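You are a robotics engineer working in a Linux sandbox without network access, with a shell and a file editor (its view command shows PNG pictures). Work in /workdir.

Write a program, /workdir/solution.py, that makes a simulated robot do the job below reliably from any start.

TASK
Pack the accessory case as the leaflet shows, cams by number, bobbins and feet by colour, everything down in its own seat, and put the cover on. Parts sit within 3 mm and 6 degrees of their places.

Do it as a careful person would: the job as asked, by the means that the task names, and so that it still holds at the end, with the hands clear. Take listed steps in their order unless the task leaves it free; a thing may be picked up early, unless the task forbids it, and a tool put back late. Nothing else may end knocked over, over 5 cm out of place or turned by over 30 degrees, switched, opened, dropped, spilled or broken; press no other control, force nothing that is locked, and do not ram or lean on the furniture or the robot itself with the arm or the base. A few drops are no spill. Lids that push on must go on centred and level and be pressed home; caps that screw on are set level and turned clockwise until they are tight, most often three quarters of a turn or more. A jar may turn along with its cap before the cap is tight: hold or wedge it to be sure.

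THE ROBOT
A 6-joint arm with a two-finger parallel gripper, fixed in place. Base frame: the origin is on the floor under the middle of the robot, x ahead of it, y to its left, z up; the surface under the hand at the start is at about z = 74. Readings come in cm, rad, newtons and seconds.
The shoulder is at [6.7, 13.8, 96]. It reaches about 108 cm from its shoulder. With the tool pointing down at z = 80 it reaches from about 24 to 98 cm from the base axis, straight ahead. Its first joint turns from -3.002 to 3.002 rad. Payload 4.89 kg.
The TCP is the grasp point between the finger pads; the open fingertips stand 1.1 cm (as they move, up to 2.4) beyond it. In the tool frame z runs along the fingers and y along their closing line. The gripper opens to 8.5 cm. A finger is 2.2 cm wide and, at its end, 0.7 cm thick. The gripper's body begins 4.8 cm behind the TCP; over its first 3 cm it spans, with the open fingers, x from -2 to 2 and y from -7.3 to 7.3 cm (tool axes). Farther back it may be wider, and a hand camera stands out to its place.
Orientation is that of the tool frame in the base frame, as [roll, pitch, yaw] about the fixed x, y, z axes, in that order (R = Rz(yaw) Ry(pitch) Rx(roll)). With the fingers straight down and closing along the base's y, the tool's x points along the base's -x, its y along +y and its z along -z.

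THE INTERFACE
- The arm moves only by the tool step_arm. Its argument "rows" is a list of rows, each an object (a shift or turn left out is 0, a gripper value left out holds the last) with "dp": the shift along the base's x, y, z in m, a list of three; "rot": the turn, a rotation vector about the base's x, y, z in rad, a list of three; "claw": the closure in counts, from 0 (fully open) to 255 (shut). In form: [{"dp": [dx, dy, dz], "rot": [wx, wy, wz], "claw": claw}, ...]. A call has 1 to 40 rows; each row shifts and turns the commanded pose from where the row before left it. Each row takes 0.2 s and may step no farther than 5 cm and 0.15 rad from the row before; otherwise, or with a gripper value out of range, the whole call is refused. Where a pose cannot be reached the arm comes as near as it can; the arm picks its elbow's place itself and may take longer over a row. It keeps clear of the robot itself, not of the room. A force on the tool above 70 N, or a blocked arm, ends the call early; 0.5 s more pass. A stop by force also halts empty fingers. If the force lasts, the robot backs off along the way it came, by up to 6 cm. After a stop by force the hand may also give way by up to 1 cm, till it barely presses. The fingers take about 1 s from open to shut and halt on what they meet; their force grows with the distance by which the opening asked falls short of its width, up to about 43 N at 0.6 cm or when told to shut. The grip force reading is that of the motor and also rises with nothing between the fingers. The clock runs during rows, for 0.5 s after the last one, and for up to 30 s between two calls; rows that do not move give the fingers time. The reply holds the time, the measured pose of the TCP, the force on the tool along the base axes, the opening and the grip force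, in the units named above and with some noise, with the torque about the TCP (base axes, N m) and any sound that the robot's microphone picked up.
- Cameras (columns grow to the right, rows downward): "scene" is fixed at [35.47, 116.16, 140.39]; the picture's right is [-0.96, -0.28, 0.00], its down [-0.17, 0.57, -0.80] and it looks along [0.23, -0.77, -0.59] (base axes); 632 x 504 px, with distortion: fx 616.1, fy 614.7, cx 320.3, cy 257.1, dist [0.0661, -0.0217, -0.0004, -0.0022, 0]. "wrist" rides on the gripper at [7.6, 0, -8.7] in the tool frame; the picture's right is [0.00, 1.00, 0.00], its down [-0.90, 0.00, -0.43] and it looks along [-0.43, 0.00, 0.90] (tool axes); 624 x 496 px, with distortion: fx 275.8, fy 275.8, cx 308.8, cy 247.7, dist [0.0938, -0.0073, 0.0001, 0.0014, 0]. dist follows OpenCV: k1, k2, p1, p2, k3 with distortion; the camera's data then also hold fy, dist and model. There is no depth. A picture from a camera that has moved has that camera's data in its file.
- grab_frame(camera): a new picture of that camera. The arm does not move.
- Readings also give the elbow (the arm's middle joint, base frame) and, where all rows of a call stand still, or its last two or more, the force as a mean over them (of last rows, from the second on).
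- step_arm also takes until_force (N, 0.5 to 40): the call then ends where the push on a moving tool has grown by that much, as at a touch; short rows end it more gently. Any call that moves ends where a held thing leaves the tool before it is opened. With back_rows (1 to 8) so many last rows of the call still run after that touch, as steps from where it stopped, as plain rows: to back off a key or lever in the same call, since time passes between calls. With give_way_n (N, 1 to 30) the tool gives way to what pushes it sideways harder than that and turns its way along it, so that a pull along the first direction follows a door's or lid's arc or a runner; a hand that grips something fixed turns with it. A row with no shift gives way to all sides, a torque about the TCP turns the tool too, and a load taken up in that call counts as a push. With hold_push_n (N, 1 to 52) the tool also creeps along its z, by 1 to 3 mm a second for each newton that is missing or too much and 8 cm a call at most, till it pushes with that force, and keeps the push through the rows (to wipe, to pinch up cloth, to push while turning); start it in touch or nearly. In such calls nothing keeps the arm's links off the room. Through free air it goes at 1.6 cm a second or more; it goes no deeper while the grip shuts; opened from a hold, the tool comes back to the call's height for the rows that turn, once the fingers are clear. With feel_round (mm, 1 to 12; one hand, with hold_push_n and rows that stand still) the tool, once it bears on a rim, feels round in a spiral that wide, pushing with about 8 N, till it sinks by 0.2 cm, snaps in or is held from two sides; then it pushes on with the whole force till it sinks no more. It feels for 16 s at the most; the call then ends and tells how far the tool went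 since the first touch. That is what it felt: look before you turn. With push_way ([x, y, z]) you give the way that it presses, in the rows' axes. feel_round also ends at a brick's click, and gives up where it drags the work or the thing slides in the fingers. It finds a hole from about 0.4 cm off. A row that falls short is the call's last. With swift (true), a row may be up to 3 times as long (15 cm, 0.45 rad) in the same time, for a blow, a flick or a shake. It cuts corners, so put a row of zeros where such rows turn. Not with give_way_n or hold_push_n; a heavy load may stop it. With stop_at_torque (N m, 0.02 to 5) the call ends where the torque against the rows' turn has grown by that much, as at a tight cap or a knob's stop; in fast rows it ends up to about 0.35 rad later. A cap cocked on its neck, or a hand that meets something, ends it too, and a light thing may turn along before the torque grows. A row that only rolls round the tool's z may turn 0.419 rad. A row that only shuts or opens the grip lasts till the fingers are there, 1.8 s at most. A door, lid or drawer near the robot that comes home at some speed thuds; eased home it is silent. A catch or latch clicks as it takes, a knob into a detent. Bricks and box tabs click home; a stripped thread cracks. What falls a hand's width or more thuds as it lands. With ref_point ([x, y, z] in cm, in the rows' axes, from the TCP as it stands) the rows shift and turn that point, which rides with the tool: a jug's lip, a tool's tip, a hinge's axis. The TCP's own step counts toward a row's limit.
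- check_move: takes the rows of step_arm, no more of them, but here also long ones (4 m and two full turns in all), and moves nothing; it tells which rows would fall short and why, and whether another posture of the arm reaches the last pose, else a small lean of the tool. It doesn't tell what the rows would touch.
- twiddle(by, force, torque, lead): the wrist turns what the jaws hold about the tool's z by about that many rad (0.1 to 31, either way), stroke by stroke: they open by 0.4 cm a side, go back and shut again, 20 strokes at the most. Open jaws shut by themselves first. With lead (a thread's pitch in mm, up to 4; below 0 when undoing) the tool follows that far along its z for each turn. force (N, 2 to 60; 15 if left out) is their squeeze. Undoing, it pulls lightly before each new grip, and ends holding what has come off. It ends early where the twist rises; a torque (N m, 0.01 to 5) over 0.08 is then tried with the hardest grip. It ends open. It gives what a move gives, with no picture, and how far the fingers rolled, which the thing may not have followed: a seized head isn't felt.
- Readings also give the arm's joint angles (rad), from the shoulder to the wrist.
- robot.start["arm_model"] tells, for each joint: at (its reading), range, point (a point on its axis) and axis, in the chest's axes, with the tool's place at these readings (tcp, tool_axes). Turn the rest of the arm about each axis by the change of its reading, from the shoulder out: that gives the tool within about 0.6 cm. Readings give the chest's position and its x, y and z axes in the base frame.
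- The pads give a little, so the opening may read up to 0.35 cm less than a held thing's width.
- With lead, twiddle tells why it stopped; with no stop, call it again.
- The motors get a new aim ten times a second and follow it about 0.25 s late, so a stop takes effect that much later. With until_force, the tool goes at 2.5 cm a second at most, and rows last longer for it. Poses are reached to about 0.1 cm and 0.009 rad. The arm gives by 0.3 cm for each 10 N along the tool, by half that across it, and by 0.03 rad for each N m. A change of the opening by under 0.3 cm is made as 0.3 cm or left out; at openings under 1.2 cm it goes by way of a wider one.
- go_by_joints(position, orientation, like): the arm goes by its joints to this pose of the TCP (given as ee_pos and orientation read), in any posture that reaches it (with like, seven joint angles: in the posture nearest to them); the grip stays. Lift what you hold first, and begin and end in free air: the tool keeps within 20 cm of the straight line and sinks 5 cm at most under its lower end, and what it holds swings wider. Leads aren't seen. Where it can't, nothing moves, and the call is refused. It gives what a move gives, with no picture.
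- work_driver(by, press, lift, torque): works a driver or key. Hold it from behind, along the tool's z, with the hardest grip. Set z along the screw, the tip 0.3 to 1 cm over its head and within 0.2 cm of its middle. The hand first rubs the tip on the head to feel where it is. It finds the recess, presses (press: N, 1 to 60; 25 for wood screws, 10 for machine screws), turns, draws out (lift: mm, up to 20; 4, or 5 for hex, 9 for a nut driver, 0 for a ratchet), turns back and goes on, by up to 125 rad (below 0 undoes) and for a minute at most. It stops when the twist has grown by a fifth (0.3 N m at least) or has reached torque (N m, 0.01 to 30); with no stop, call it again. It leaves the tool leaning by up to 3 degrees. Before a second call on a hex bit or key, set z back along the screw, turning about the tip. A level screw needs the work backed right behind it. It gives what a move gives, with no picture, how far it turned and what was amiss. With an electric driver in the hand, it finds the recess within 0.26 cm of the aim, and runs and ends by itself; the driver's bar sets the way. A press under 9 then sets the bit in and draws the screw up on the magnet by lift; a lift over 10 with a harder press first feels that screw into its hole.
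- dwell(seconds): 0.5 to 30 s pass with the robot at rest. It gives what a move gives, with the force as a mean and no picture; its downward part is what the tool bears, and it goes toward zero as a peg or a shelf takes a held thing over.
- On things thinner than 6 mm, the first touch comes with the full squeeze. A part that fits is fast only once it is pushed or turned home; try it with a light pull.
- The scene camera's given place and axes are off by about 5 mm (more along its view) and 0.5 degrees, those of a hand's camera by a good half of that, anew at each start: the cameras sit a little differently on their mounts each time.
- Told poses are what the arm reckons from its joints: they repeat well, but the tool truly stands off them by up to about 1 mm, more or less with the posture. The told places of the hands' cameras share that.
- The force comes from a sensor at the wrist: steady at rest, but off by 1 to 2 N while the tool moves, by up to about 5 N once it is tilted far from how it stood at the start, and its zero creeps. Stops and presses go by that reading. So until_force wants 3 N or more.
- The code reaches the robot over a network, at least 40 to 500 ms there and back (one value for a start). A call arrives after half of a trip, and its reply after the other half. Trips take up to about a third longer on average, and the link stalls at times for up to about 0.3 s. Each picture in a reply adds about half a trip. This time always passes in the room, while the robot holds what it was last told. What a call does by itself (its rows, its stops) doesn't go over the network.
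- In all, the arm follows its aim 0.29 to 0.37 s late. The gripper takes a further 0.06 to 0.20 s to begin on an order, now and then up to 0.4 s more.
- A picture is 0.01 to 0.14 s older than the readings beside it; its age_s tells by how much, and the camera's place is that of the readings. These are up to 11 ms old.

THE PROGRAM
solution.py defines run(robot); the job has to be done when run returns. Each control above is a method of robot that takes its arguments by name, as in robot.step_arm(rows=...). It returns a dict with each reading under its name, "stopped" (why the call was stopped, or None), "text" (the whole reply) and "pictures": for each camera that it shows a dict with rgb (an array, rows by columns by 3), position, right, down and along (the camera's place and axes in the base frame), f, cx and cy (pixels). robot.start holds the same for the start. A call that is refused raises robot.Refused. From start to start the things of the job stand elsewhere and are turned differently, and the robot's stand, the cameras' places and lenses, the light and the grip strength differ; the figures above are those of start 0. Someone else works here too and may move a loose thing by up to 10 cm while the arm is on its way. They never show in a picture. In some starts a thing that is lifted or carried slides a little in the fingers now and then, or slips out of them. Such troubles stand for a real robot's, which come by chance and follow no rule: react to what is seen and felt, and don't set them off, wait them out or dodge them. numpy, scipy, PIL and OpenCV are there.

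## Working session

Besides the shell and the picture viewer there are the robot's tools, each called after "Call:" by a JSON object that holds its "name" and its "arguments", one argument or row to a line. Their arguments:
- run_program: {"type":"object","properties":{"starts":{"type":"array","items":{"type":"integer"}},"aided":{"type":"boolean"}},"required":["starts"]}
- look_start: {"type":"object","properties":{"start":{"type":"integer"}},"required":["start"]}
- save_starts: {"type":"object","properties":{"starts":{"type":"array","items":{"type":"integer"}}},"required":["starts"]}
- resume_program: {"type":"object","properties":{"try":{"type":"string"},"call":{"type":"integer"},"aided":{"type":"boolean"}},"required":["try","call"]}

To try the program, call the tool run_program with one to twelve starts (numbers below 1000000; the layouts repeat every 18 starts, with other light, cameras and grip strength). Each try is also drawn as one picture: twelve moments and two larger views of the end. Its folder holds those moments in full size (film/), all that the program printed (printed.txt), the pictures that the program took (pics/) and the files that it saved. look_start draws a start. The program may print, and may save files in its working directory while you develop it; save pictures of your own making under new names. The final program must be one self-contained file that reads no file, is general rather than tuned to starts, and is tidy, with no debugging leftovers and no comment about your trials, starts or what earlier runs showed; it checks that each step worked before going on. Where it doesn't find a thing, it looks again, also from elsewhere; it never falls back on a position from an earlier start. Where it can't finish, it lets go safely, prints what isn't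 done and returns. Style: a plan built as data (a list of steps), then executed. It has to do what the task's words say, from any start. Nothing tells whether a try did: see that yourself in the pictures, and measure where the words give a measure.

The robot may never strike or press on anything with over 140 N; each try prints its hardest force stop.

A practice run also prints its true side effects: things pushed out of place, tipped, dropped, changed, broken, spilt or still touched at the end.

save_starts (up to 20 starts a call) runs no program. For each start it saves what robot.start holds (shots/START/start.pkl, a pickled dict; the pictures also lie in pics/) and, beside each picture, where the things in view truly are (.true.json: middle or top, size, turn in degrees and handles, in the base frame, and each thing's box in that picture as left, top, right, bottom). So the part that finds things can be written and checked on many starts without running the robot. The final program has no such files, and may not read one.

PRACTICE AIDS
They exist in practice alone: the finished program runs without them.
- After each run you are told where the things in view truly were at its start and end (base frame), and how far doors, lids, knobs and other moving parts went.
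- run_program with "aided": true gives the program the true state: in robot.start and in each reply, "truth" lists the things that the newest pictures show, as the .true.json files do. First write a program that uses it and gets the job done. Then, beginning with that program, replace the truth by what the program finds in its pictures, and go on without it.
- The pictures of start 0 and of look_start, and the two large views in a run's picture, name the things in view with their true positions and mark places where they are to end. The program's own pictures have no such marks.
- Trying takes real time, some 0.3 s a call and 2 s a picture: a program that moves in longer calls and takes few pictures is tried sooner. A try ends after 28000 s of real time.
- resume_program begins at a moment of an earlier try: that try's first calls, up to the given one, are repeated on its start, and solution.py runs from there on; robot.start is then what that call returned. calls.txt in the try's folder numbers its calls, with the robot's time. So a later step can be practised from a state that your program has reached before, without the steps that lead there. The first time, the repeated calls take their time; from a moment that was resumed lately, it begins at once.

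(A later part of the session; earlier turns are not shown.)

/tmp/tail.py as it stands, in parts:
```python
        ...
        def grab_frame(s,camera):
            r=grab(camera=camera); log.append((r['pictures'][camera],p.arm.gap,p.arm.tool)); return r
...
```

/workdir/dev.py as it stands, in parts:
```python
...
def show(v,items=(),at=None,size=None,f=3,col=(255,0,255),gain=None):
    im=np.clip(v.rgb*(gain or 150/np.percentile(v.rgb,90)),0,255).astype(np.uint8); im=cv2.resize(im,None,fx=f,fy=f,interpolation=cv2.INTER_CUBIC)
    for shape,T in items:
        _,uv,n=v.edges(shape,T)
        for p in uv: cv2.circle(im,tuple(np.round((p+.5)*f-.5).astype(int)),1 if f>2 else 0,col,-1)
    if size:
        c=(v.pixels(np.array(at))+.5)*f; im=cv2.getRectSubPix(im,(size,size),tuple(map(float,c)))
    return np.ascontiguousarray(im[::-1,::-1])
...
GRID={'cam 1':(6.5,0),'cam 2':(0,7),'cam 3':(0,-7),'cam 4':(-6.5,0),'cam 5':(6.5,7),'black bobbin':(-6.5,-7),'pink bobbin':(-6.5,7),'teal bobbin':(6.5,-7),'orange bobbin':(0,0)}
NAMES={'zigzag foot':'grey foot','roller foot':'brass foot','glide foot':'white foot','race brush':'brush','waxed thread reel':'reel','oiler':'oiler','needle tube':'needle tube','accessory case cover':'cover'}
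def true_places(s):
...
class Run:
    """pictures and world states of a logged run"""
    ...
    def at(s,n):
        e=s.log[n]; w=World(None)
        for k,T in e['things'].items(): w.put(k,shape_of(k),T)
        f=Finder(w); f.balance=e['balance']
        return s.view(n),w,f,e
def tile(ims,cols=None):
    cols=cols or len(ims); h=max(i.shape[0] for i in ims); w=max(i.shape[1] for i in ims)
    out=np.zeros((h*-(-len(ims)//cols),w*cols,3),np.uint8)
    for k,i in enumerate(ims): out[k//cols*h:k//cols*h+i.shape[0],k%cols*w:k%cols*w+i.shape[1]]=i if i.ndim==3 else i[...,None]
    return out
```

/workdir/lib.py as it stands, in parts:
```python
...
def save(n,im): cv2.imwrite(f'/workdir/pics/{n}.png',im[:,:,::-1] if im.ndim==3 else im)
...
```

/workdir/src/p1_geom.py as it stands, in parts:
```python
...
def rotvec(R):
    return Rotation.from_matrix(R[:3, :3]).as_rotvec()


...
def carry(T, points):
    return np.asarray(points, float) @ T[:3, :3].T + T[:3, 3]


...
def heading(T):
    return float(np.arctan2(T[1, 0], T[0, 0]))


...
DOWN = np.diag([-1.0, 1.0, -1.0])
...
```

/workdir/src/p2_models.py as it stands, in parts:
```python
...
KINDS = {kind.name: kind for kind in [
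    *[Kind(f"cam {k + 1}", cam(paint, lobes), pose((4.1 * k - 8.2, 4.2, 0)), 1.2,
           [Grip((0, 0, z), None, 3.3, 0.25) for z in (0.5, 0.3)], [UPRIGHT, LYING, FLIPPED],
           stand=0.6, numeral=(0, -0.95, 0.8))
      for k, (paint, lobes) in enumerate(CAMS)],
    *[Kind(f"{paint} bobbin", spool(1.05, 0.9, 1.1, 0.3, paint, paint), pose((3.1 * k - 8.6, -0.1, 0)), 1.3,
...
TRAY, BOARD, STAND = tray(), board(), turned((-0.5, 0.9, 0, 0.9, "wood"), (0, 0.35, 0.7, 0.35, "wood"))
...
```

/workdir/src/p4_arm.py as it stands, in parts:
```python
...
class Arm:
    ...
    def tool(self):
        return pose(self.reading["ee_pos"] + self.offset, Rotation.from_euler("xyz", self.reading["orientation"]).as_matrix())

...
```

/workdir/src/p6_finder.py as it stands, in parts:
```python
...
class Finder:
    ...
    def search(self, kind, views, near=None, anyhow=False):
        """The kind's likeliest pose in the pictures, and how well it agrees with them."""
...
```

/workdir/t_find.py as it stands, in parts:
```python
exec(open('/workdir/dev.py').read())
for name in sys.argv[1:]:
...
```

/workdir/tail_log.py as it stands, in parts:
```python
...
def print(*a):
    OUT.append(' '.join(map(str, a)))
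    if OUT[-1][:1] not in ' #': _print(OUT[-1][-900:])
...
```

View /workdir/pics/t.png

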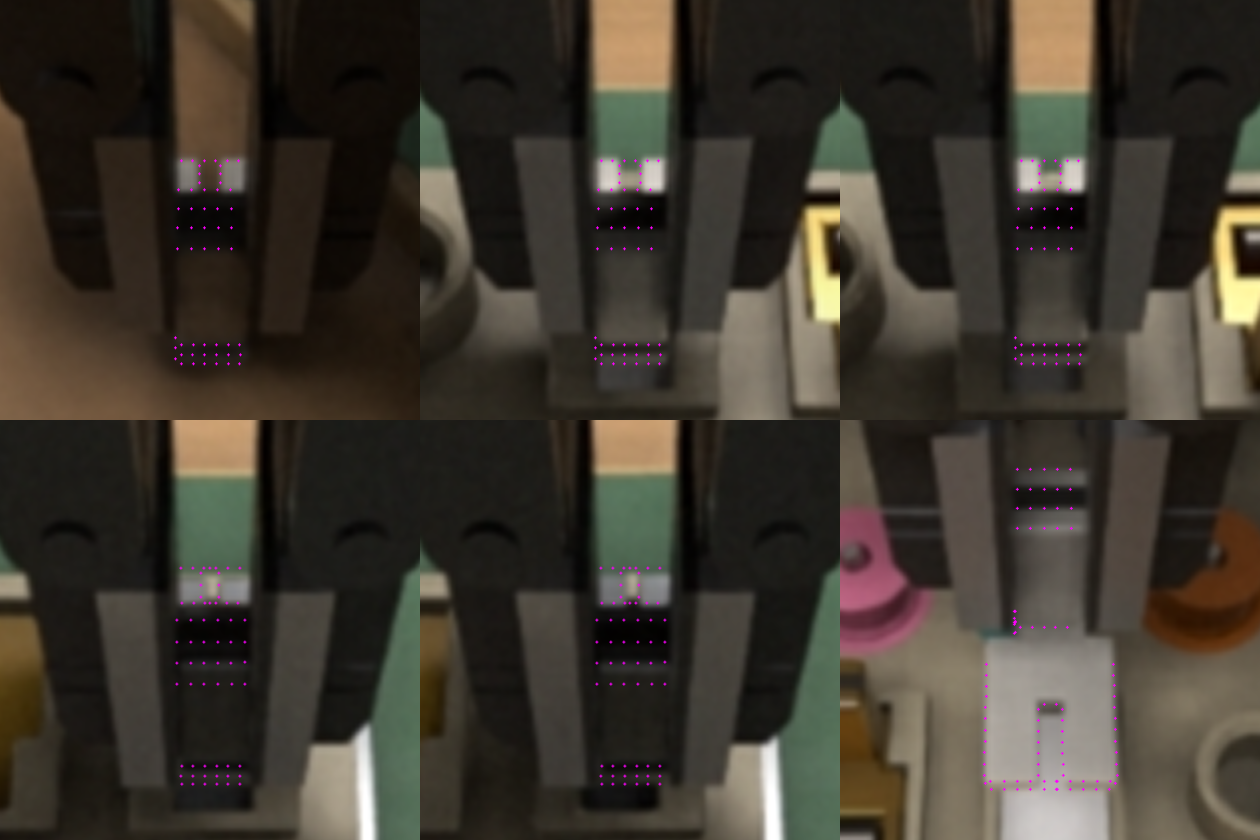

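```bash
cd /workdir && cat > /tmp/t.py <<'EOF'
exec(open('/workdir/dev.py').read())
R=Run('020_start6'); ims=[]
ns=list(R.log)
for n,name in ((322,'white foot'),(331,'white foot')):
    v,w,f,e=R.at(n); k=KINDS[name]; T=v.tool@e['load']; tr=R.log[ns[ns.index(n)+1]]['things']['tray']
    c=carry(tr@k.seat,k.shape.middle)
    ims.append(show(v,[(TRAY,tr)],at=c,size=760,f=5,gain=1.5))
lib.save('t',tile(ims,2))
EOF
python /tmp/t.py; grep -h 'lower short\|plan .*foot\|follow_load' runs/020_start[148]/trace.txt | grep -A2 'plan .*foot onto tray' | grep -v '^--' | cut -c1-110
```

```text
    plan grey foot onto tray open 2.30 w 0.9 grip [0.   0.   1.58] lean 0/0 skew 0 [225 0.0s]
    follow_load  still 0.76 n52 drop 0.77 (0.01) free 0.76 [ 0.01 -0.01] [235 0.1s]
    lower short -0.03 miss [-0.01 -0.03] F [-1.9  0.6  2.9] [239 0.0s]
    plan brass foot onto tray open 2.30 w 0.9 grip [0.   0.   1.58] lean 0/0 skew 0 [243 0.0s]
    follow_load  still 0.74 n114 drop 0.75 (-0.03) free 0.78 [-0.09 -0.09] [253 0.1s]
    lower short 0.09 miss [0.   0.01] F [-1.3  0.4  1.3] [259 0.0s]
    plan white foot onto tray open 1.90 w 0.9 grip [0.   0.   1.58] lean 0/0 skew 0 [263 0.0s]
    follow_load  still 0.68 n96 drop 0.68 (-0.01) free 0.71 [-0.02 -0.01] [273 0.1s]
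    lower short -0.01 miss [-0.04 -0.02] F [-1.9  0.5  1.1] [279 0.0s]
    plan grey foot onto tray open 1.55 w 0.9 grip [-0.3   0.    1.58] lean 0/0 skew 0 [212 0.1s]
    follow_load  still 0.63 n55 drop 0.67 (0.03) free 0.68 [ 0.03 -0.01] [222 0.1s]
    lower short 0.00 miss [0.03 0.01] F [ 0.2  0.3 -0.2] [228 0.0s]
    plan brass foot onto tray open 2.30 w 0.9 grip [0.   0.   1.58] lean 0/0 skew 0 [232 0.0s]
    follow_load  still 0.76 n95 drop 0.73 (-0.08) free 0.76 [-0.03 -0.04] [242 0.1s]
    lower short 0.37 miss [-0.02  0.  ] F [-0.6  0.  -0.3] [247 0.0s]
    plan white foot onto tray open 2.30 w 0.9 grip [0.   0.   1.58] lean 0/0 skew 0 [272 0.0s]
    follow_load SLID still 0.41 n48 drop 0.74 (0.28) free 0.79 [0.02 0.12] [282 0.1s]
    lower short 0.53 miss [ 0.03 -0.07] F [-0.4  0.7  0. ] [288 0.0s]
    plan grey foot onto tray open 2.30 w 0.9 grip [0.   0.   1.58] lean 0/0 skew 0 [215 0.0s]
    follow_load  still 0.71 n83 drop 0.71 (0.01) free 0.71 [0.01 0.  ] [225 0.2s]
    lower short -0.01 miss [0.   0.01] F [ 1.  -0.1  0.8] [229 0.0s]
    plan brass foot onto tray open 2.30 w 0.9 grip [0.   0.   1.58] lean 0/0 skew 0 [233 0.0s]
    follow_load  still 0.61 n137 drop 0.69 (0.10) free 0.69 [ 0.17 -0.02] [243 0.2s]
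    lower short 0.07 miss [ 0.03 -0.04] F [0.4 0.3 0.6] [247 0.0s]
    plan white foot onto tray open 2.30 w 0.9 grip [0.   0.   1.58] lean 0/0 skew 0 [251 0.0s]
    follow_load  still 0.70 n133 drop 0.69 (0.02) free 0.70 [0.01 0.01] [261 0.2s]
    lower short 0.03 miss [-0.01  0.04] F [0.7 0.4 0.8] [266 0.0s]
```

View /workdir/pics/t.png

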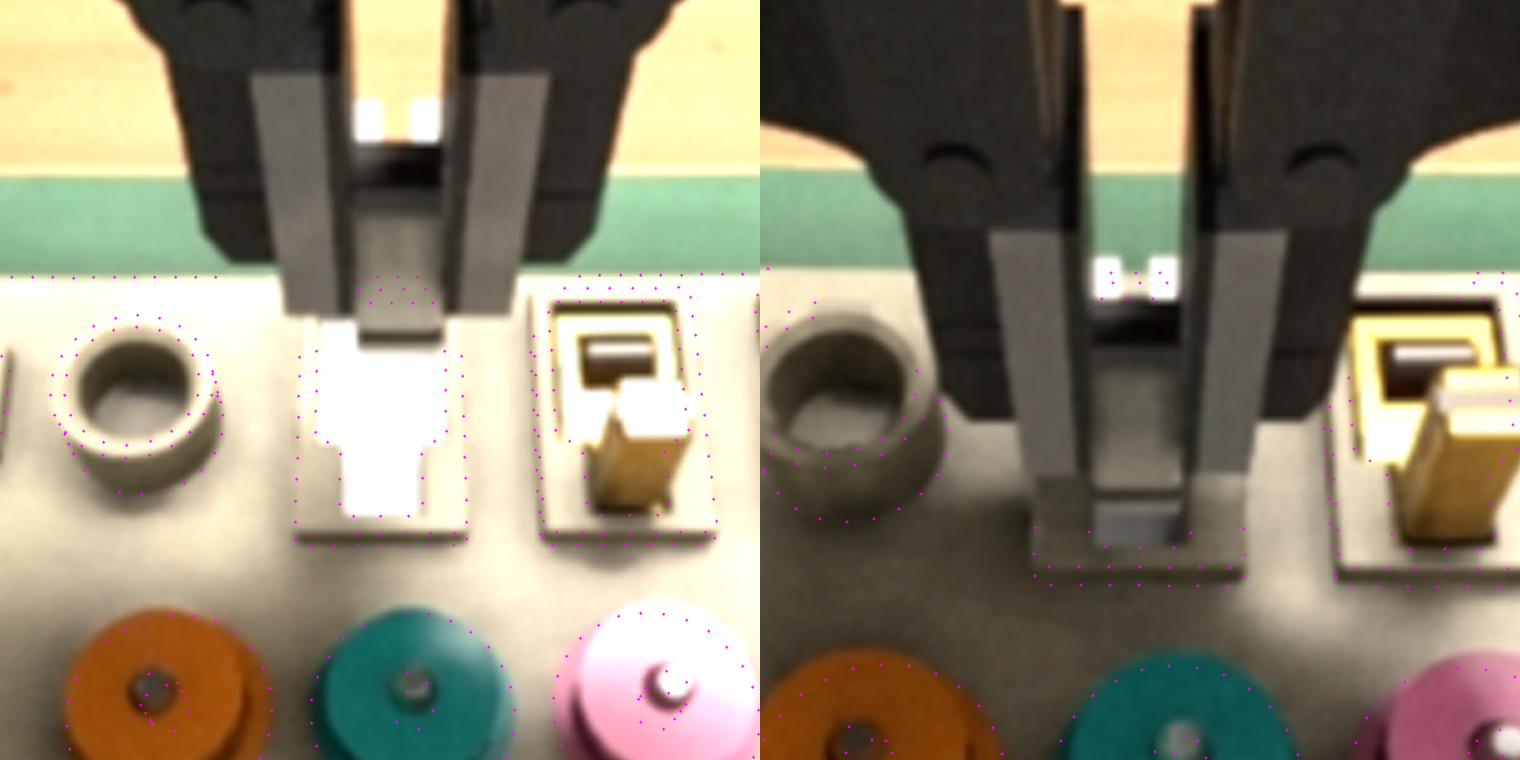

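```bash
cd /workdir && sed -n '326,334p' runs/020_start6/calls.txt | cut -c1-160; cat > tail_e.py <<'EOF'


def run(robot):
    np.set_printoptions(precision=3, suppress=True, linewidth=200)
    def step(rows, **k): return robot.step_arm(rows=rows, **k)
    def truth():
        r = robot.grab_frame(camera="wrist")
        return [(t['name'], t['centre'], t['yaw'], t['tilt']) for t in r['truth'] if t['name'] in ('glide foot', 'roller foot', 'zigzag foot', 'accessory case base')]
    r = step([{}, {}]); print(r['ee_pos'], r['orientation'], truth())
    at = np.zeros(3)
    for dx, dy in [(0,0),(.1,0),(.2,0),(.3,0),(.4,0),(-.1,0),(-.2,0),(-.3,0),(-.4,0),(.15,.15),(.15,-.15),(-.15,.15),(-.15,-.15)]:
        d = np.array([dx, dy, 0]) - at; at = at + d
        r0 = step([{'dp': (d / 100).tolist()}, {}, {}])
        r = step([{'dp': [0, 0, -0.0007]}] * 18, until_force=4.5)
        print(dx, dy, r0['ee_pos'], r['ee_pos'], r['finger_gap'], bool(r['stopped']), truth()[-2:] if abs(dx) + abs(dy) == 0 or r['ee_pos'][2] < 80.6 else '')
        up = np.array(r0['ee_pos']) - r['ee_pos']
        step([{'dp': (up / 200).tolist()}] * 2 + [{}])
EOF
./mk tail_e.py
```

```text
326 635.7 s step_arm
327 636.8 s step_arm
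328 638.1 s step_arm
329 639.9 s step_arm
330 641.2 s step_arm
331 641.3 s grab_frame
332 642.7 s step_arm
333 644.0 s step_arm
334 645.1 s step_arm
```

Call:
{"name": "resume_program", "arguments": {
  "try": "020_start6",
  "call": 330,
  "aided": true
}}

```text
start 6: the program ran to its end; ended at 714 s after 42 calls; force stops 0; side effects: ac foot is still touched; picture: runs/021_start6/film.png
truly, at the start (base frame, cm): stitch cam middle [81.0, 10.5, 76.2], turned -90.0 degrees; stitch cam middle [74.5, 17.5, 76.2], turned -90.0 degrees; stitch cam middle [74.5, 3.5, 76.2], turned -90.0 degrees; stitch cam middle [68.0, 10.5, 76.2], turned -90.0 degrees; stitch cam middle [81.0, 17.5, 76.2], turned -90.0 degrees; wound bobbin middle [68.0, 3.5, 76.2], turned -90.0 degrees; wound bobbin middle [68.0, 17.5, 76.2], turned -90.0 degrees; wound bobbin middle [81.0, 3.5, 76.2], turned -90.0 degrees; wound bobbin middle [74.5, 10.5, 76.2], turned -90.0 degrees; zigzag foot middle [60.9, 48.7, 75.2], turned 81.0 degrees; roller foot middle [68.0, 61.8, 76.4], turned -49.0 degrees; glide foot middle [62.2, 39.6, 75.2], turned 146.0 degrees; waxed thread reel middle [92.3, 23.5, 77.3], turned -60.0 degrees; oiler middle [77.8, -3.4, 77.8], turned -99.0 degrees; needle tube middle [98.0, 9.5, 74.7], turned -91.0 degrees; race brush middle [67.6, 71.1, 75.9], turned 36.0 degrees
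truly, at the end (base frame, cm): stitch cam middle [78.7, 42.2, 77.2], turned -90.0 degrees; stitch cam middle [78.7, 38.1, 77.2], turned -89.0 degrees; stitch cam middle [78.7, 34.0, 77.2], turned -89.0 degrees; stitch cam middle [78.7, 29.9, 77.2], turned -90.0 degrees; stitch cam middle [78.7, 25.8, 77.2], turned -90.0 degrees; wound bobbin middle [74.4, 42.6, 77.3], turned -120.0 degrees; wound bobbin middle [74.4, 39.5, 77.3], turned -15.0 degrees; wound bobbin middle [74.5, 36.4, 77.3], turned -90.0 degrees; wound bobbin middle [74.4, 33.3, 77.3], turned -90.0 degrees; zigzag foot middle [70.2, 42.6, 78.0], turned -90.0 degrees; roller foot middle [70.3, 39.3, 78.0], turned -89.0 degrees; glide foot middle [70.2, 35.6, 78.8], turned -90.0 degrees; waxed thread reel middle [92.3, 23.5, 77.3], turned -60.0 degrees; oiler middle [77.8, -3.4, 77.8], turned -99.0 degrees; needle tube middle [98.0, 9.5, 74.7], turned -91.0 degrees; accessory case cover middle [81.5, 60.5, 80.0], turned -90.0 degrees
[71.17, 35.94, 81.5] [-3.14, -0.007, 0.007] [('zigzag foot', [70.2, 42.6, 78.0], -90.0, 0), ('roller foot', [70.3, 39.3, 78.0], -89.0, 0), ('glide foot', [70.3, 35.9, 79.1], -89.0, 0)]
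0 0 [71.17, 35.94, 81.5] [71.16, 35.95, 80.89] 0.88 True [('roller foot', [70.3, 39.3, 78.0], -89.0, 0), ('glide foot', [70.3, 35.9, 78.5], -89.0, 0)]
0.1 0 [71.27, 35.91, 81.45] [71.24, 35.95, 80.89] 0.88 True 
0.2 0 [71.39, 35.89, 81.43] [71.41, 35.91, 80.89] 0.88 True 
0.3 0 [71.48, 35.86, 81.39] [71.49, 35.89, 80.88] 0.88 True 
0.4 0 [71.57, 35.84, 81.38] [71.55, 35.88, 80.88] 0.88 True 
-0.1 0 [71.06, 35.86, 81.37] [71.09, 35.89, 80.88] 0.88 True 
-0.2 0 [70.97, 35.83, 81.4] [70.99, 35.84, 80.89] 0.88 True 
-0.3 0 [70.82, 35.82, 81.4] [70.84, 35.82, 80.89] 0.88 True 
-0.4 0 [70.73, 35.76, 81.38] [70.7, 35.76, 80.91] 0.88 True 
0.15 0.15 [71.3, 35.92, 81.28] [71.31, 35.95, 80.89] 0.88 True 
0.15 -0.15 [71.29, 35.63, 81.28] [71.29, 35.63, 80.88] 0.88 True 
-0.15 0.15 [71.03, 35.84, 81.26] [71.03, 35.86, 80.88] 0.88 True 
-0.15 -0.15 [71.0, 35.56, 81.24] [71.0, 35.6, 80.9] 0.88 True
```

```bash
cd /workdir && grep "until_force': 4.5" runs/020_start6/steps.txt | cut -c7-110; cat > /tmp/t.py <<'EOF'
exec(open('/workdir/dev.py').read())
R=Run('020_start6'); import re
steps={int(l.split()[1]):np.array(re.search(r'\[(.*?)\]',l).group(1).split(),float) for l in open(R.dir+'/steps.txt')}
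for n in R.log:
    if 238<n<440:
        e=R.log[n]; p=max(k for k in steps if k<n); print(n,'cam-derived minus reading',e['tool'][:3,3]-steps[p],'tray',e['things']['tray'][:3,3],'%.2f'%np.degrees(heading(e['things']['tray'])),'tool rpy',np.degrees(rotvec(DOWN.T@e['tool'][:3,:3])) if abs(heading(e['tool']))>1 else np.degrees(rotvec(e['tool'][:3,:3]@np.diag([1,-1,-1.]))))
EOF
python /tmp/t.py
```

```text
call 245 15 {'until_force': 4.5} t504 [71.09 42.61 80.59] F [ 0.1  0.1 -0.1] M [0.01 0.02 0.02] gap 0.88
call 252 15 {'until_force': 4.5} t513 [71.14 42.67 80.6 ] F [ 0.5  0.3 -0.2] M [0.   0.04 0.03] gap 0.88
call 258 15 {'until_force': 4.5} t520 [71.21 42.54 80.6 ] F [0.2 0.4 0.1] M [-0.02  0.    0.04] gap 0.88
call 264 15 {'until_force': 4.5} t527 [71.01 42.71 80.77] F [ 0.4  0.  -0.1] M [0.02 0.04 0.03] gap 0.88
call 270 15 {'until_force': 4.5} t535 [71.06 42.55 80.78] F [ 0.5 -0.2  0.3] M [0.07 0.01 0.02] gap 0.88
call 276 15 {'until_force': 4.5} t542 [71.08 42.86 80.75] F [ 0.2 -0.1  0. ] M [ 0.05 -0.02  0.03] gap 0
call 284 15 {'until_force': 4.5} t553 [70.98 42.6  80.24] F [0.6 0.4 0.2] M [-0.03  0.    0.03] gap 0.88
call 308 15 {'until_force': 4.5} t603 [71.51 39.36 80.36] F [-0.3 -0.7  2.3] M [ 0.06 -0.06  0.02] gap 0
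call 329 15 {'until_force': 4.5} t640 [71.17 35.96 80.89] F [0.2 0.  0. ] M [0.01 0.   0.01] gap 0.88 20
call 335 15 {'until_force': 4.5} t647 [71.09 36.08 80.88] F [ 0.  -0.4  0.4] M [ 0.07 -0.04  0.  ] gap 0
call 341 15 {'until_force': 4.5} t655 [71.21 35.95 80.89] F [-0.2 -0.2 -0.2] M [ 0.03 -0.05  0.01] gap 0
call 347 15 {'until_force': 4.5} t663 [70.97 36.12 80.87] F [ 0.  -0.3  0.1] M [ 0.09 -0.06  0.02] gap 0
call 353 15 {'until_force': 4.5} t671 [71.09 35.88 80.88] F [-0.1 -0.3 -0.3] M [ 0.08 -0.07  0.02] gap 0
call 361 15 {'until_force': 4.5} t681 [71.1  36.14 80.88] F [-0.2 -0.1  0.1] M [ 0.04 -0.07  0.01] gap 0
call 367 15 {'until_force': 4.5} t688 [71.   35.84 80.89] F [-0.2  0.   0. ] M [ 0.05 -0.05 -0.01] gap 0
call 373 15 {'until_force': 4.5} t696 [71.18 36.15 80.89] F [ 0.4 -0.4  0. ] M [0.06 0.02 0.01] gap 0.88
call 380 15 {'until_force': 4.5} t704 [71.34 36.02 80.87] F [ 0.  -0.1  0.1] M [ 0.02 -0.04  0.01] gap 0
call 389 15 {'until_force': 4.5} t716 [71.13 35.76 80.88] F [ 0.  -0.3 -0.1] M [ 0.06 -0.06  0.01] gap 0
call 397 15 {'until_force': 4.5} t726 [70.81 35.97 80.85] F [ 0.3 -0.2  0.3] M [0.07 0.   0.01] gap 0.88
call 403 15 {'until_force': 4.5} t734 [71.1  36.25 80.89] F [-0.4 -0.3  0.3] M [ 0.07 -0.08  0.  ] gap 0
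call 431 15 {'until_force': 4.5} t793 [71.34 36.04 80.23] F [-0.2 -0.3  0.8] M [ 0.05 -0.07  0.  ] gap 0
call 450 15 {'until_force': 4.5} t829 [70.27 28.25 80.64] F [-0.5  0.1  0.5] M [ 0.02 -0.11  0.04] gap 1
call 458 15 {'until_force': 4.5} t840 [70.25 28.2  80.13] F [-0.6  0.2  0.2] M [-0.02 -0.1   0.02] gap 1
240 cam-derived minus reading [ 0.08 -0.05 -0.  ] tray [74.6  33.99 76.92] -90.02 tool rpy [ 0.07 -0.21 -0.09]
247 cam-derived minus reading [ 0.07 -0.05  0.01] tray [74.57 33.98 76.92] -90.03 tool rpy [ 0.07 -7.   -0.12]
254 cam-derived minus reading [ 0.09 -0.04 -0.01] tray [74.56 34.01 76.92] -90.04 tool rpy [ 0.05 -6.98 -0.13]
260 cam-derived minus reading [ 0.12 -0.04 -0.  ] tray [74.57 34.   76.92] -90.02 tool rpy [ 0.04 -6.99 -0.11]
266 cam-derived minus reading [ 0.11 -0.08 -0.01] tray [74.58 34.01 76.92] -90.04 tool rpy [ 0.12 -6.98 -0.09]
272 cam-derived minus reading [ 0.1  -0.05  0.02] tray [74.58 33.98 76.92] -90.02 tool rpy [-0.3  -7.21  0.34]
278 cam-derived minus reading [ 0.11 -0.04  0.01] tray [74.57 34.   76.92] -90.05 tool rpy [-0.34 -7.22 -0.17]
288 cam-derived minus reading [ 0.08 -0.06 -0.  ] tray [74.57 34.01 76.92] -90.08 tool rpy [ 0.27 -6.91 -0.18]
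291 cam-derived minus reading [-0.    0.01 -0.  ] tray [74.57 33.99 76.92] -90.03 tool rpy [ 0.86 -4.67 20.08]
293 cam-derived minus reading [ 0.01 -0.06 -0.  ] tray [74.57 33.99 76.92] -90.03 tool rpy [ -3.11  -3.73 -83.05]
296 cam-derived minus reading [-0.03 -0.03 -0.02] tray [74.57 33.99 76.92] -90.03 tool rpy [ -0.09   0.23 -41.29]
300 cam-derived minus reading [-0.03 -0.03 -0.01] tray [74.57 33.99 76.92] -90.03 tool rpy [ -0.07   0.24 -40.81]
303 cam-derived minus reading [-0.01  0.04 -0.02] tray [74.57 33.99 76.92] -90.03 tool rpy [ 0.24  0.25 -0.22]
312 cam-derived minus reading [-0.02  0.04 -0.03] tray [74.62 34.   76.92] -90.00 tool rpy [-0.23  0.17 -0.24]
315 cam-derived minus reading [-0.03 -0.03  0.02] tray [74.59 34.01 76.92] -90.01 tool rpy [  0.03   0.04 -55.85]
319 cam-derived minus reading [-0.01 -0.04 -0.01] tray [74.59 34.01 76.92] -90.01 tool rpy [  0.     0.03 -55.32]
322 cam-derived minus reading [ 0.08 -0.05  0.01] tray [74.59 34.01 76.92] -90.01 tool rpy [-0.23  0.22 -0.12]
331 cam-derived minus reading [ 0.07 -0.06 -0.  ] tray [74.61 33.99 76.92] -89.98 tool rpy [ 0.08 -0.35  0.36]
337 cam-derived minus reading [ 0.09 -0.07  0.01] tray [74.56 34.02 76.92] -90.00 tool rpy [ 0.23  0.11 -0.13]
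343 cam-derived minus reading [ 0.1  -0.05  0.  ] tray [74.57 34.   76.92] -89.99 tool rpy [-0.27  0.29 -0.12]
349 cam-derived minus reading [ 0.07 -0.07  0.01] tray [74.59 34.   76.92] -89.98 tool rpy [ 0.13 -0.26 -0.13]
355 cam-derived minus reading [ 0.09 -0.04  0.01] tray [74.57 34.   76.92] -89.97 tool rpy [-0.34 -0.1   0.37]
363 cam-derived minus reading [ 0.08 -0.05  0.01] tray [74.58 34.01 76.92] -89.98 tool rpy [ 0.12 -0.23 -0.13]
369 cam-derived minus reading [ 0.11 -0.07  0.  ] tray [74.57 34.   76.92] -90.00 tool rpy [-0.18  0.38 -0.13]
375 cam-derived minus reading [ 0.08 -0.09 -0.01] tray [74.59 34.   76.92] -89.98 tool rpy [ 0.14 -0.24 -0.15]
382 cam-derived minus reading [ 0.09 -0.06 -0.01] tray [74.58 33.97 76.92] -89.99 tool rpy [-0.21  0.26  0.27]
391 cam-derived minus reading [ 0.08 -0.04 -0.  ] tray [74.56 34.   76.92] -89.97 tool rpy [-0.28 -0.19 -0.13]
399 cam-derived minus reading [ 0.09 -0.06  0.01] tray [74.57 34.02 76.92] -89.98 tool rpy [-0.09  0.21 -0.13]
414 cam-derived minus reading [-0.01  0.01 -0.  ] tray [74.57 34.   76.92] -89.98 tool rpy [ 0.4  -4.5  14.98]
416 cam-derived minus reading [-0.01 -0.07 -0.01] tray [74.57 34.   76.92] -89.98 tool rpy [ -3.78  -3.48 -87.75]
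419 cam-derived minus reading [-0.01  0.01 -0.01] tray [74.57 34.   76.92] -89.98 tool rpy [-0.36  0.23 -0.38]
423 cam-derived minus reading [-0.01  0.01  0.01] tray [74.57 34.   76.92] -89.98 tool rpy [-0.35  0.24  0.1 ]
426 cam-derived minus reading [-0.03  0.04 -0.02] tray [74.57 34.   76.92] -89.98 tool rpy [-0.    0.39  0.09]
435 cam-derived minus reading [-0.01  0.01 -0.  ] tray [74.59 33.99 76.92] -90.02 tool rpy [-0.02  0.35  0.07]
438 cam-derived minus reading [-0.   -0.02  0.01] tray [74.62 33.99 76.92] -90.01 tool rpy [ -4.89 -14.58 -34.94]
```

```bash
cd /workdir && cat > tail_e.py <<'EOF'


def run(robot):
    np.set_printoptions(precision=3, suppress=True, linewidth=200)
    def step(rows, **k): return robot.step_arm(rows=rows, **k)
    def truth():
        r = robot.grab_frame(camera="wrist")
        return [(t['centre'], t['yaw'], t['tilt']) for t in r['truth'] if t['name'] in ('glide foot', 'roller foot')]
    r = step([{}, {}]); print(r['ee_pos'], r['orientation'], truth())
    for dx, dy in [(0,-.05),(.2,0),(-.2,0.1),(0,.3),(-.15,-.15),(.25,.25)]:
        r0 = step([{'dp': [dx / 100, dy / 100, 0]}, {}, {}])
        r = step([{'dp': [0, 0, -0.0007]}] * 18, until_force=4.5)
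        t = r['time']; p = r['ee_pos']
        if p[2] > 80.6:
            r = step([{}] * 2, hold_push_n=5, feel_round=3)
        print(dx, dy, p, r['ee_pos'], '%.1f s' % (r['time'] - t), r['finger_gap'], r['contact_force'], r['stopped'], '|', [l for l in r['text'].split('\n') if 'feel' in l or 'felt' in l or 'touch' in l], truth())
        r = step([{'dp': [0, 0, 0.003]}] * 4 + [{}, {}])
        back = np.array([71.17, 35.98, 81.5]) - r['ee_pos']
        step([{'dp': (back / 200).tolist()}] * 2 + [{}])
EOF
./mk tail_e.py
```

```text
(no output)
```

Call:
{"name": "resume_program", "arguments": {
  "try": "020_start6",
  "call": 330,
  "aided": true
}}

```text
start 6: the program ran to its end; ended at 754 s after 37 calls; force stops 0; side effects: ac foot is still touched; picture: runs/022_start6/film.png
truly, at the start (base frame, cm): stitch cam middle [81.0, 10.5, 76.2], turned -90.0 degrees; stitch cam middle [74.5, 17.5, 76.2], turned -90.0 degrees; stitch cam middle [74.5, 3.5, 76.2], turned -90.0 degrees; stitch cam middle [68.0, 10.5, 76.2], turned -90.0 degrees; stitch cam middle [81.0, 17.5, 76.2], turned -90.0 degrees; wound bobbin middle [68.0, 3.5, 76.2], turned -90.0 degrees; wound bobbin middle [68.0, 17.5, 76.2], turned -90.0 degrees; wound bobbin middle [81.0, 3.5, 76.2], turned -90.0 degrees; wound bobbin middle [74.5, 10.5, 76.2], turned -90.0 degrees; zigzag foot middle [60.9, 48.7, 75.2], turned 81.0 degrees; roller foot middle [68.0, 61.8, 76.4], turned -49.0 degrees; glide foot middle [62.2, 39.6, 75.2], turned 146.0 degrees; waxed thread reel middle [92.3, 23.5, 77.3], turned -60.0 degrees; oiler middle [77.8, -3.4, 77.8], turned -99.0 degrees; needle tube middle [98.0, 9.5, 74.7], turned -91.0 degrees; race brush middle [67.6,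 71.1, 75.9], turned 36.0 degrees
truly, at the end (base frame, cm): stitch cam middle [78.3, 42.0, 77.2], turned -89.0 degrees; stitch cam middle [78.4, 37.9, 77.2], turned -88.0 degrees; stitch cam middle [78.5, 33.8, 77.2], turned -88.0 degrees; stitch cam middle [78.6, 29.7, 77.2], turned -89.0 degrees; stitch cam middle [78.6, 25.6, 77.2], turned -89.0 degrees; wound bobbin middle [74.0, 42.3, 77.3], turned -119.0 degrees; wound bobbin middle [74.1, 39.2, 77.3], turned -15.0 degrees; wound bobbin middle [74.2, 36.1, 77.3], turned -89.0 degrees; wound bobbin middle [74.3, 33.0, 77.3], turned -89.0 degrees; zigzag foot middle [69.9, 42.3, 78.0], turned -90.0 degrees; roller foot middle [70.0, 39.0, 78.0], turned -89.0 degrees; glide foot middle [70.3, 36.0, 79.1], turned -90.0 degrees; waxed thread reel middle [92.3, 23.5, 77.3], turned -60.0 degrees; oiler middle [77.8, -3.4, 77.8], turned -99.0 degrees; needle tube middle [98.0, 9.5, 74.7], turned -91.0 degrees; race brush middle [67.6, 71.1, 75.9], turned 36.0 degrees
[71.17, 35.94, 81.5] [-3.14, -0.007, 0.007] [([70.3, 39.3, 78.0], -89.0, 0), ([70.3, 35.9, 79.1], -89.0, 0)]
0 -0.05 [71.16, 35.95, 80.39] [71.16, 35.95, 80.39] 0.0 s 0.88 [0.1, -0.3, 0.5] stopped in row 18: the force on the tool changed by as much as was asked; the commanded pose now lies on the row's line, as far along as the tool got | [] [([70.3, 39.3, 78.0], -89.0, 0), ([70.3, 36.0, 78.0], -90.0, 0)]
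0.2 0 [71.42, 35.96, 80.89] [71.53, 36.59, 80.89] 17.3 s 0.88 [0.4, -1.1, 3.3] None | ['the tool went since the first touch: [0.13, 0.63, 0.0]'] [([70.1, 39.1, 78.0], -89.0, 0), ([70.7, 36.6, 78.5], -92.0, 0)]
-0.2 0.1 [71.05, 36.08, 80.88] [71.3, 35.95, 80.87] 5.5 s 0.88 [0.3, 0.0, -0.6] stopped in row 2: it sank and bears again, or is held from two sides; the commanded pose is now the measured one | ['the tool went since the first touch: [0.24, -0.15, 0.01]'] [([70.0, 39.1, 78.0], -89.0, 0), ([70.5, 36.0, 78.5], -91.0, 1)]
0 0.3 [71.17, 36.23, 80.88] [71.17, 35.94, 80.87] 17.3 s 0.88 [2.7, -0.9, 5.4] None | ['the tool went since the first touch: [0.0, -0.29, -0.01]'] [([70.0, 39.1, 78.0], -89.0, 0), ([70.4, 36.0, 78.5], -91.0, 1)]
-0.15 -0.15 [70.99, 35.81, 80.88] [70.81, 35.74, 80.37] 4.5 s 0.88 [0.6, -0.3, 0.6] stopped in row 2: it sank and bears again, or is held from two sides; the commanded pose is now the measured one | ['the tool went since the first touch: [-0.2, -0.04, -0.5]'] [([70.0, 39.1, 78.0], -89.0, 0), ([70.0, 35.7, 78.0], -90.0, 0)]
0.25 0.25 [71.41, 36.21, 80.86] [71.49, 35.97, 80.87] 17.3 s 0.88 [2.3, 1.3, 3.2] None | ['the tool went since the first touch: [0.08, -0.26, 0.0]'] [([70.0, 39.0, 78.0], -89.0, 0), ([70.7, 36.0, 78.5], -91.0, 0)]
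```

```bash
cd /workdir && ./sec 020_start4 '# pack brass' '# pack brush' | grep -v 'feel stop' | cut -c1-130; for s in 1 4 6 8; do echo; grep -h '^# pack\|lower short' runs/020_start$s/trace.txt | awk '/^#/{printf "| %s%s ", substr($3,1,3), substr($4,1,1)} /lower/{printf "%s ", $3}'; done; echo; grep -h SLID runs/020*/trace.txt
```

```text
# pack brass foot t450 [232]
    plan brass foot onto tray open 2.30 w 0.9 grip [0.   0.   1.58] lean 0/0 skew 0 [232 0.0s]
    track brass foot 0.77 moved [ 0.03 -0.  ] 1.6 [235 0.0s]
    fingers asked -0.10 gap 0.92 force 39 F [0.2 0.6 0.3] [238 0.0s]
    track brass foot 0.65 moved [-0.01  0.07] -0.0 [239 0.0s]
    follow_load  still 0.76 n95 drop 0.73 (-0.08) free 0.76 [-0.03 -0.04] [242 0.1s]
    lower short 0.37 miss [-0.02  0.  ] F [-0.6  0.  -0.3] [247 0.0s]
    follow_load  still 0.71 n95 drop 0.70 (-0.06) free 0.77 [-0.02 -0.03] [249 0.1s]
    lower short 0.36 miss [-0.03  0.01] F [-0.6  0.6  0.5] [253 0.0s]
    follow_load  still 0.71 n91 drop 0.73 (-0.08) free 0.74 [-0.03 -0.03] [255 0.1s]
    lower short 0.40 miss [-0.02 -0.02] F [-0.7  0.4  0.4] [259 0.0s]
    follow_load  still 0.69 n95 drop 0.70 (-0.08) free 0.72 [-0.03 -0.03] [261 0.1s]
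    lower short -0.02 miss [-0.    0.08] F [-0.4  0.7  0.3] [268 0.0s]
    track brass foot 0.59 moved [-0.01  0.09] -0.8 [272 0.0s]
    confirm brass foot True [272 0.0s]
# pack white foot t513 [272]
    plan white foot onto tray open 2.30 w 0.9 grip [0.   0.   1.58] lean 0/0 skew 0 [272 0.0s]
    track white foot 0.86 moved [0.04 0.01] 0.2 [275 0.0s]
    fingers asked -0.10 gap 0.87 force 40 F [ 0.   0.  -0.6] [278 0.0s]
    track white foot 0.64 moved [0.02 0.02] 0.0 [279 0.0s]
    follow_load SLID still 0.41 n48 drop 0.74 (0.28) free 0.79 [0.02 0.12] [282 0.1s]
    lower short 0.53 miss [ 0.03 -0.07] F [-0.4  0.7  0. ] [288 0.0s]
    follow_load  still 0.77 n48 drop 0.77 (0.00) free 0.78 [-0.01  0.01] [290 0.1s]
    lower short 0.02 miss [ 0.02 -0.05] F [-0.7  0.5  0. ] [294 0.0s]
    track white foot 0.72 moved [ 0.02 -0.05] 0.4 [305 0.0s]
    gauge white foot 0.72 off [0.06 0.02 0.01] [-0.04 -0.12  0.56] [305 0.1s]
    inspect white foot [60.15 36.05 78.07] [60.13 36.05 78.07] yaw -89.9 tilt 0 [305 0.3s]
# pack brush t575 [305]

| cam1 -0.01 | cam2 -0.02 | cam3 0.01 | cam4 0.02 | cam5 0.00 | blab -0.01 | pinb -0.02 | teab 0.01 | orab -0.01 | gref -0.03 | braf 0.09 | whif -0.01 | brut 0.48 0.52 0.47 0.47 0.49 0.48 -0.03 | reet -0.00 | neet -0.00 | oilt -0.02 0.06 
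| cam1 -0.02 | cam2 0.02 | cam3 -0.01 | cam4 -0.03 | cam5 0.01 | blab -0.02 | pinb -0.00 | teab -0.02 | orab 0.03 | gref 0.00 | braf 0.37 0.36 0.40 -0.02 | whif 0.53 0.02 | brut -0.04 | reet -0.00 | neet -0.02 | oilt 0.02 0.04 
| cam1 -0.04 | cam2 0.03 | cam3 0.04 | cam4 0.04 | cam5 0.05 | blab 0.01 | pinb 0.01 | teab 0.02 | orab -0.03 | gref 0.47 0.49 0.47 0.65 0.65 0.66 0.14 | braf -0.02 | whif 0.54 0.52 0.54 0.51 0.53 0.53 0.54 0.53 0.50 0.51 0.49 0.54 -0.03 | brut 0.46 -0.04 | reet -0.02 | neet -0.03 | oilt 0.00 0.07 
| cam1 -0.01 | cam2 -0.02 | cam3 -0.01 | cam4 -0.00 | cam5 0.02 | blab -0.07 | pinb -0.01 | teab -0.03 | orab -0.02 | gref -0.01 | braf 0.07 | whif 0.03 | brut 0.03 | reet 0.01 | neet -0.07 | oilt 0.06 0.00 
    follow_load SLID still 0.41 n48 drop 0.74 (0.28) free 0.79 [0.02 0.12] [282 0.1s]
    follow_load SLID still 0.39 n53 drop 0.45 (0.07) free 0.60 [-0.01 -0.12] [240 0.2s]
```

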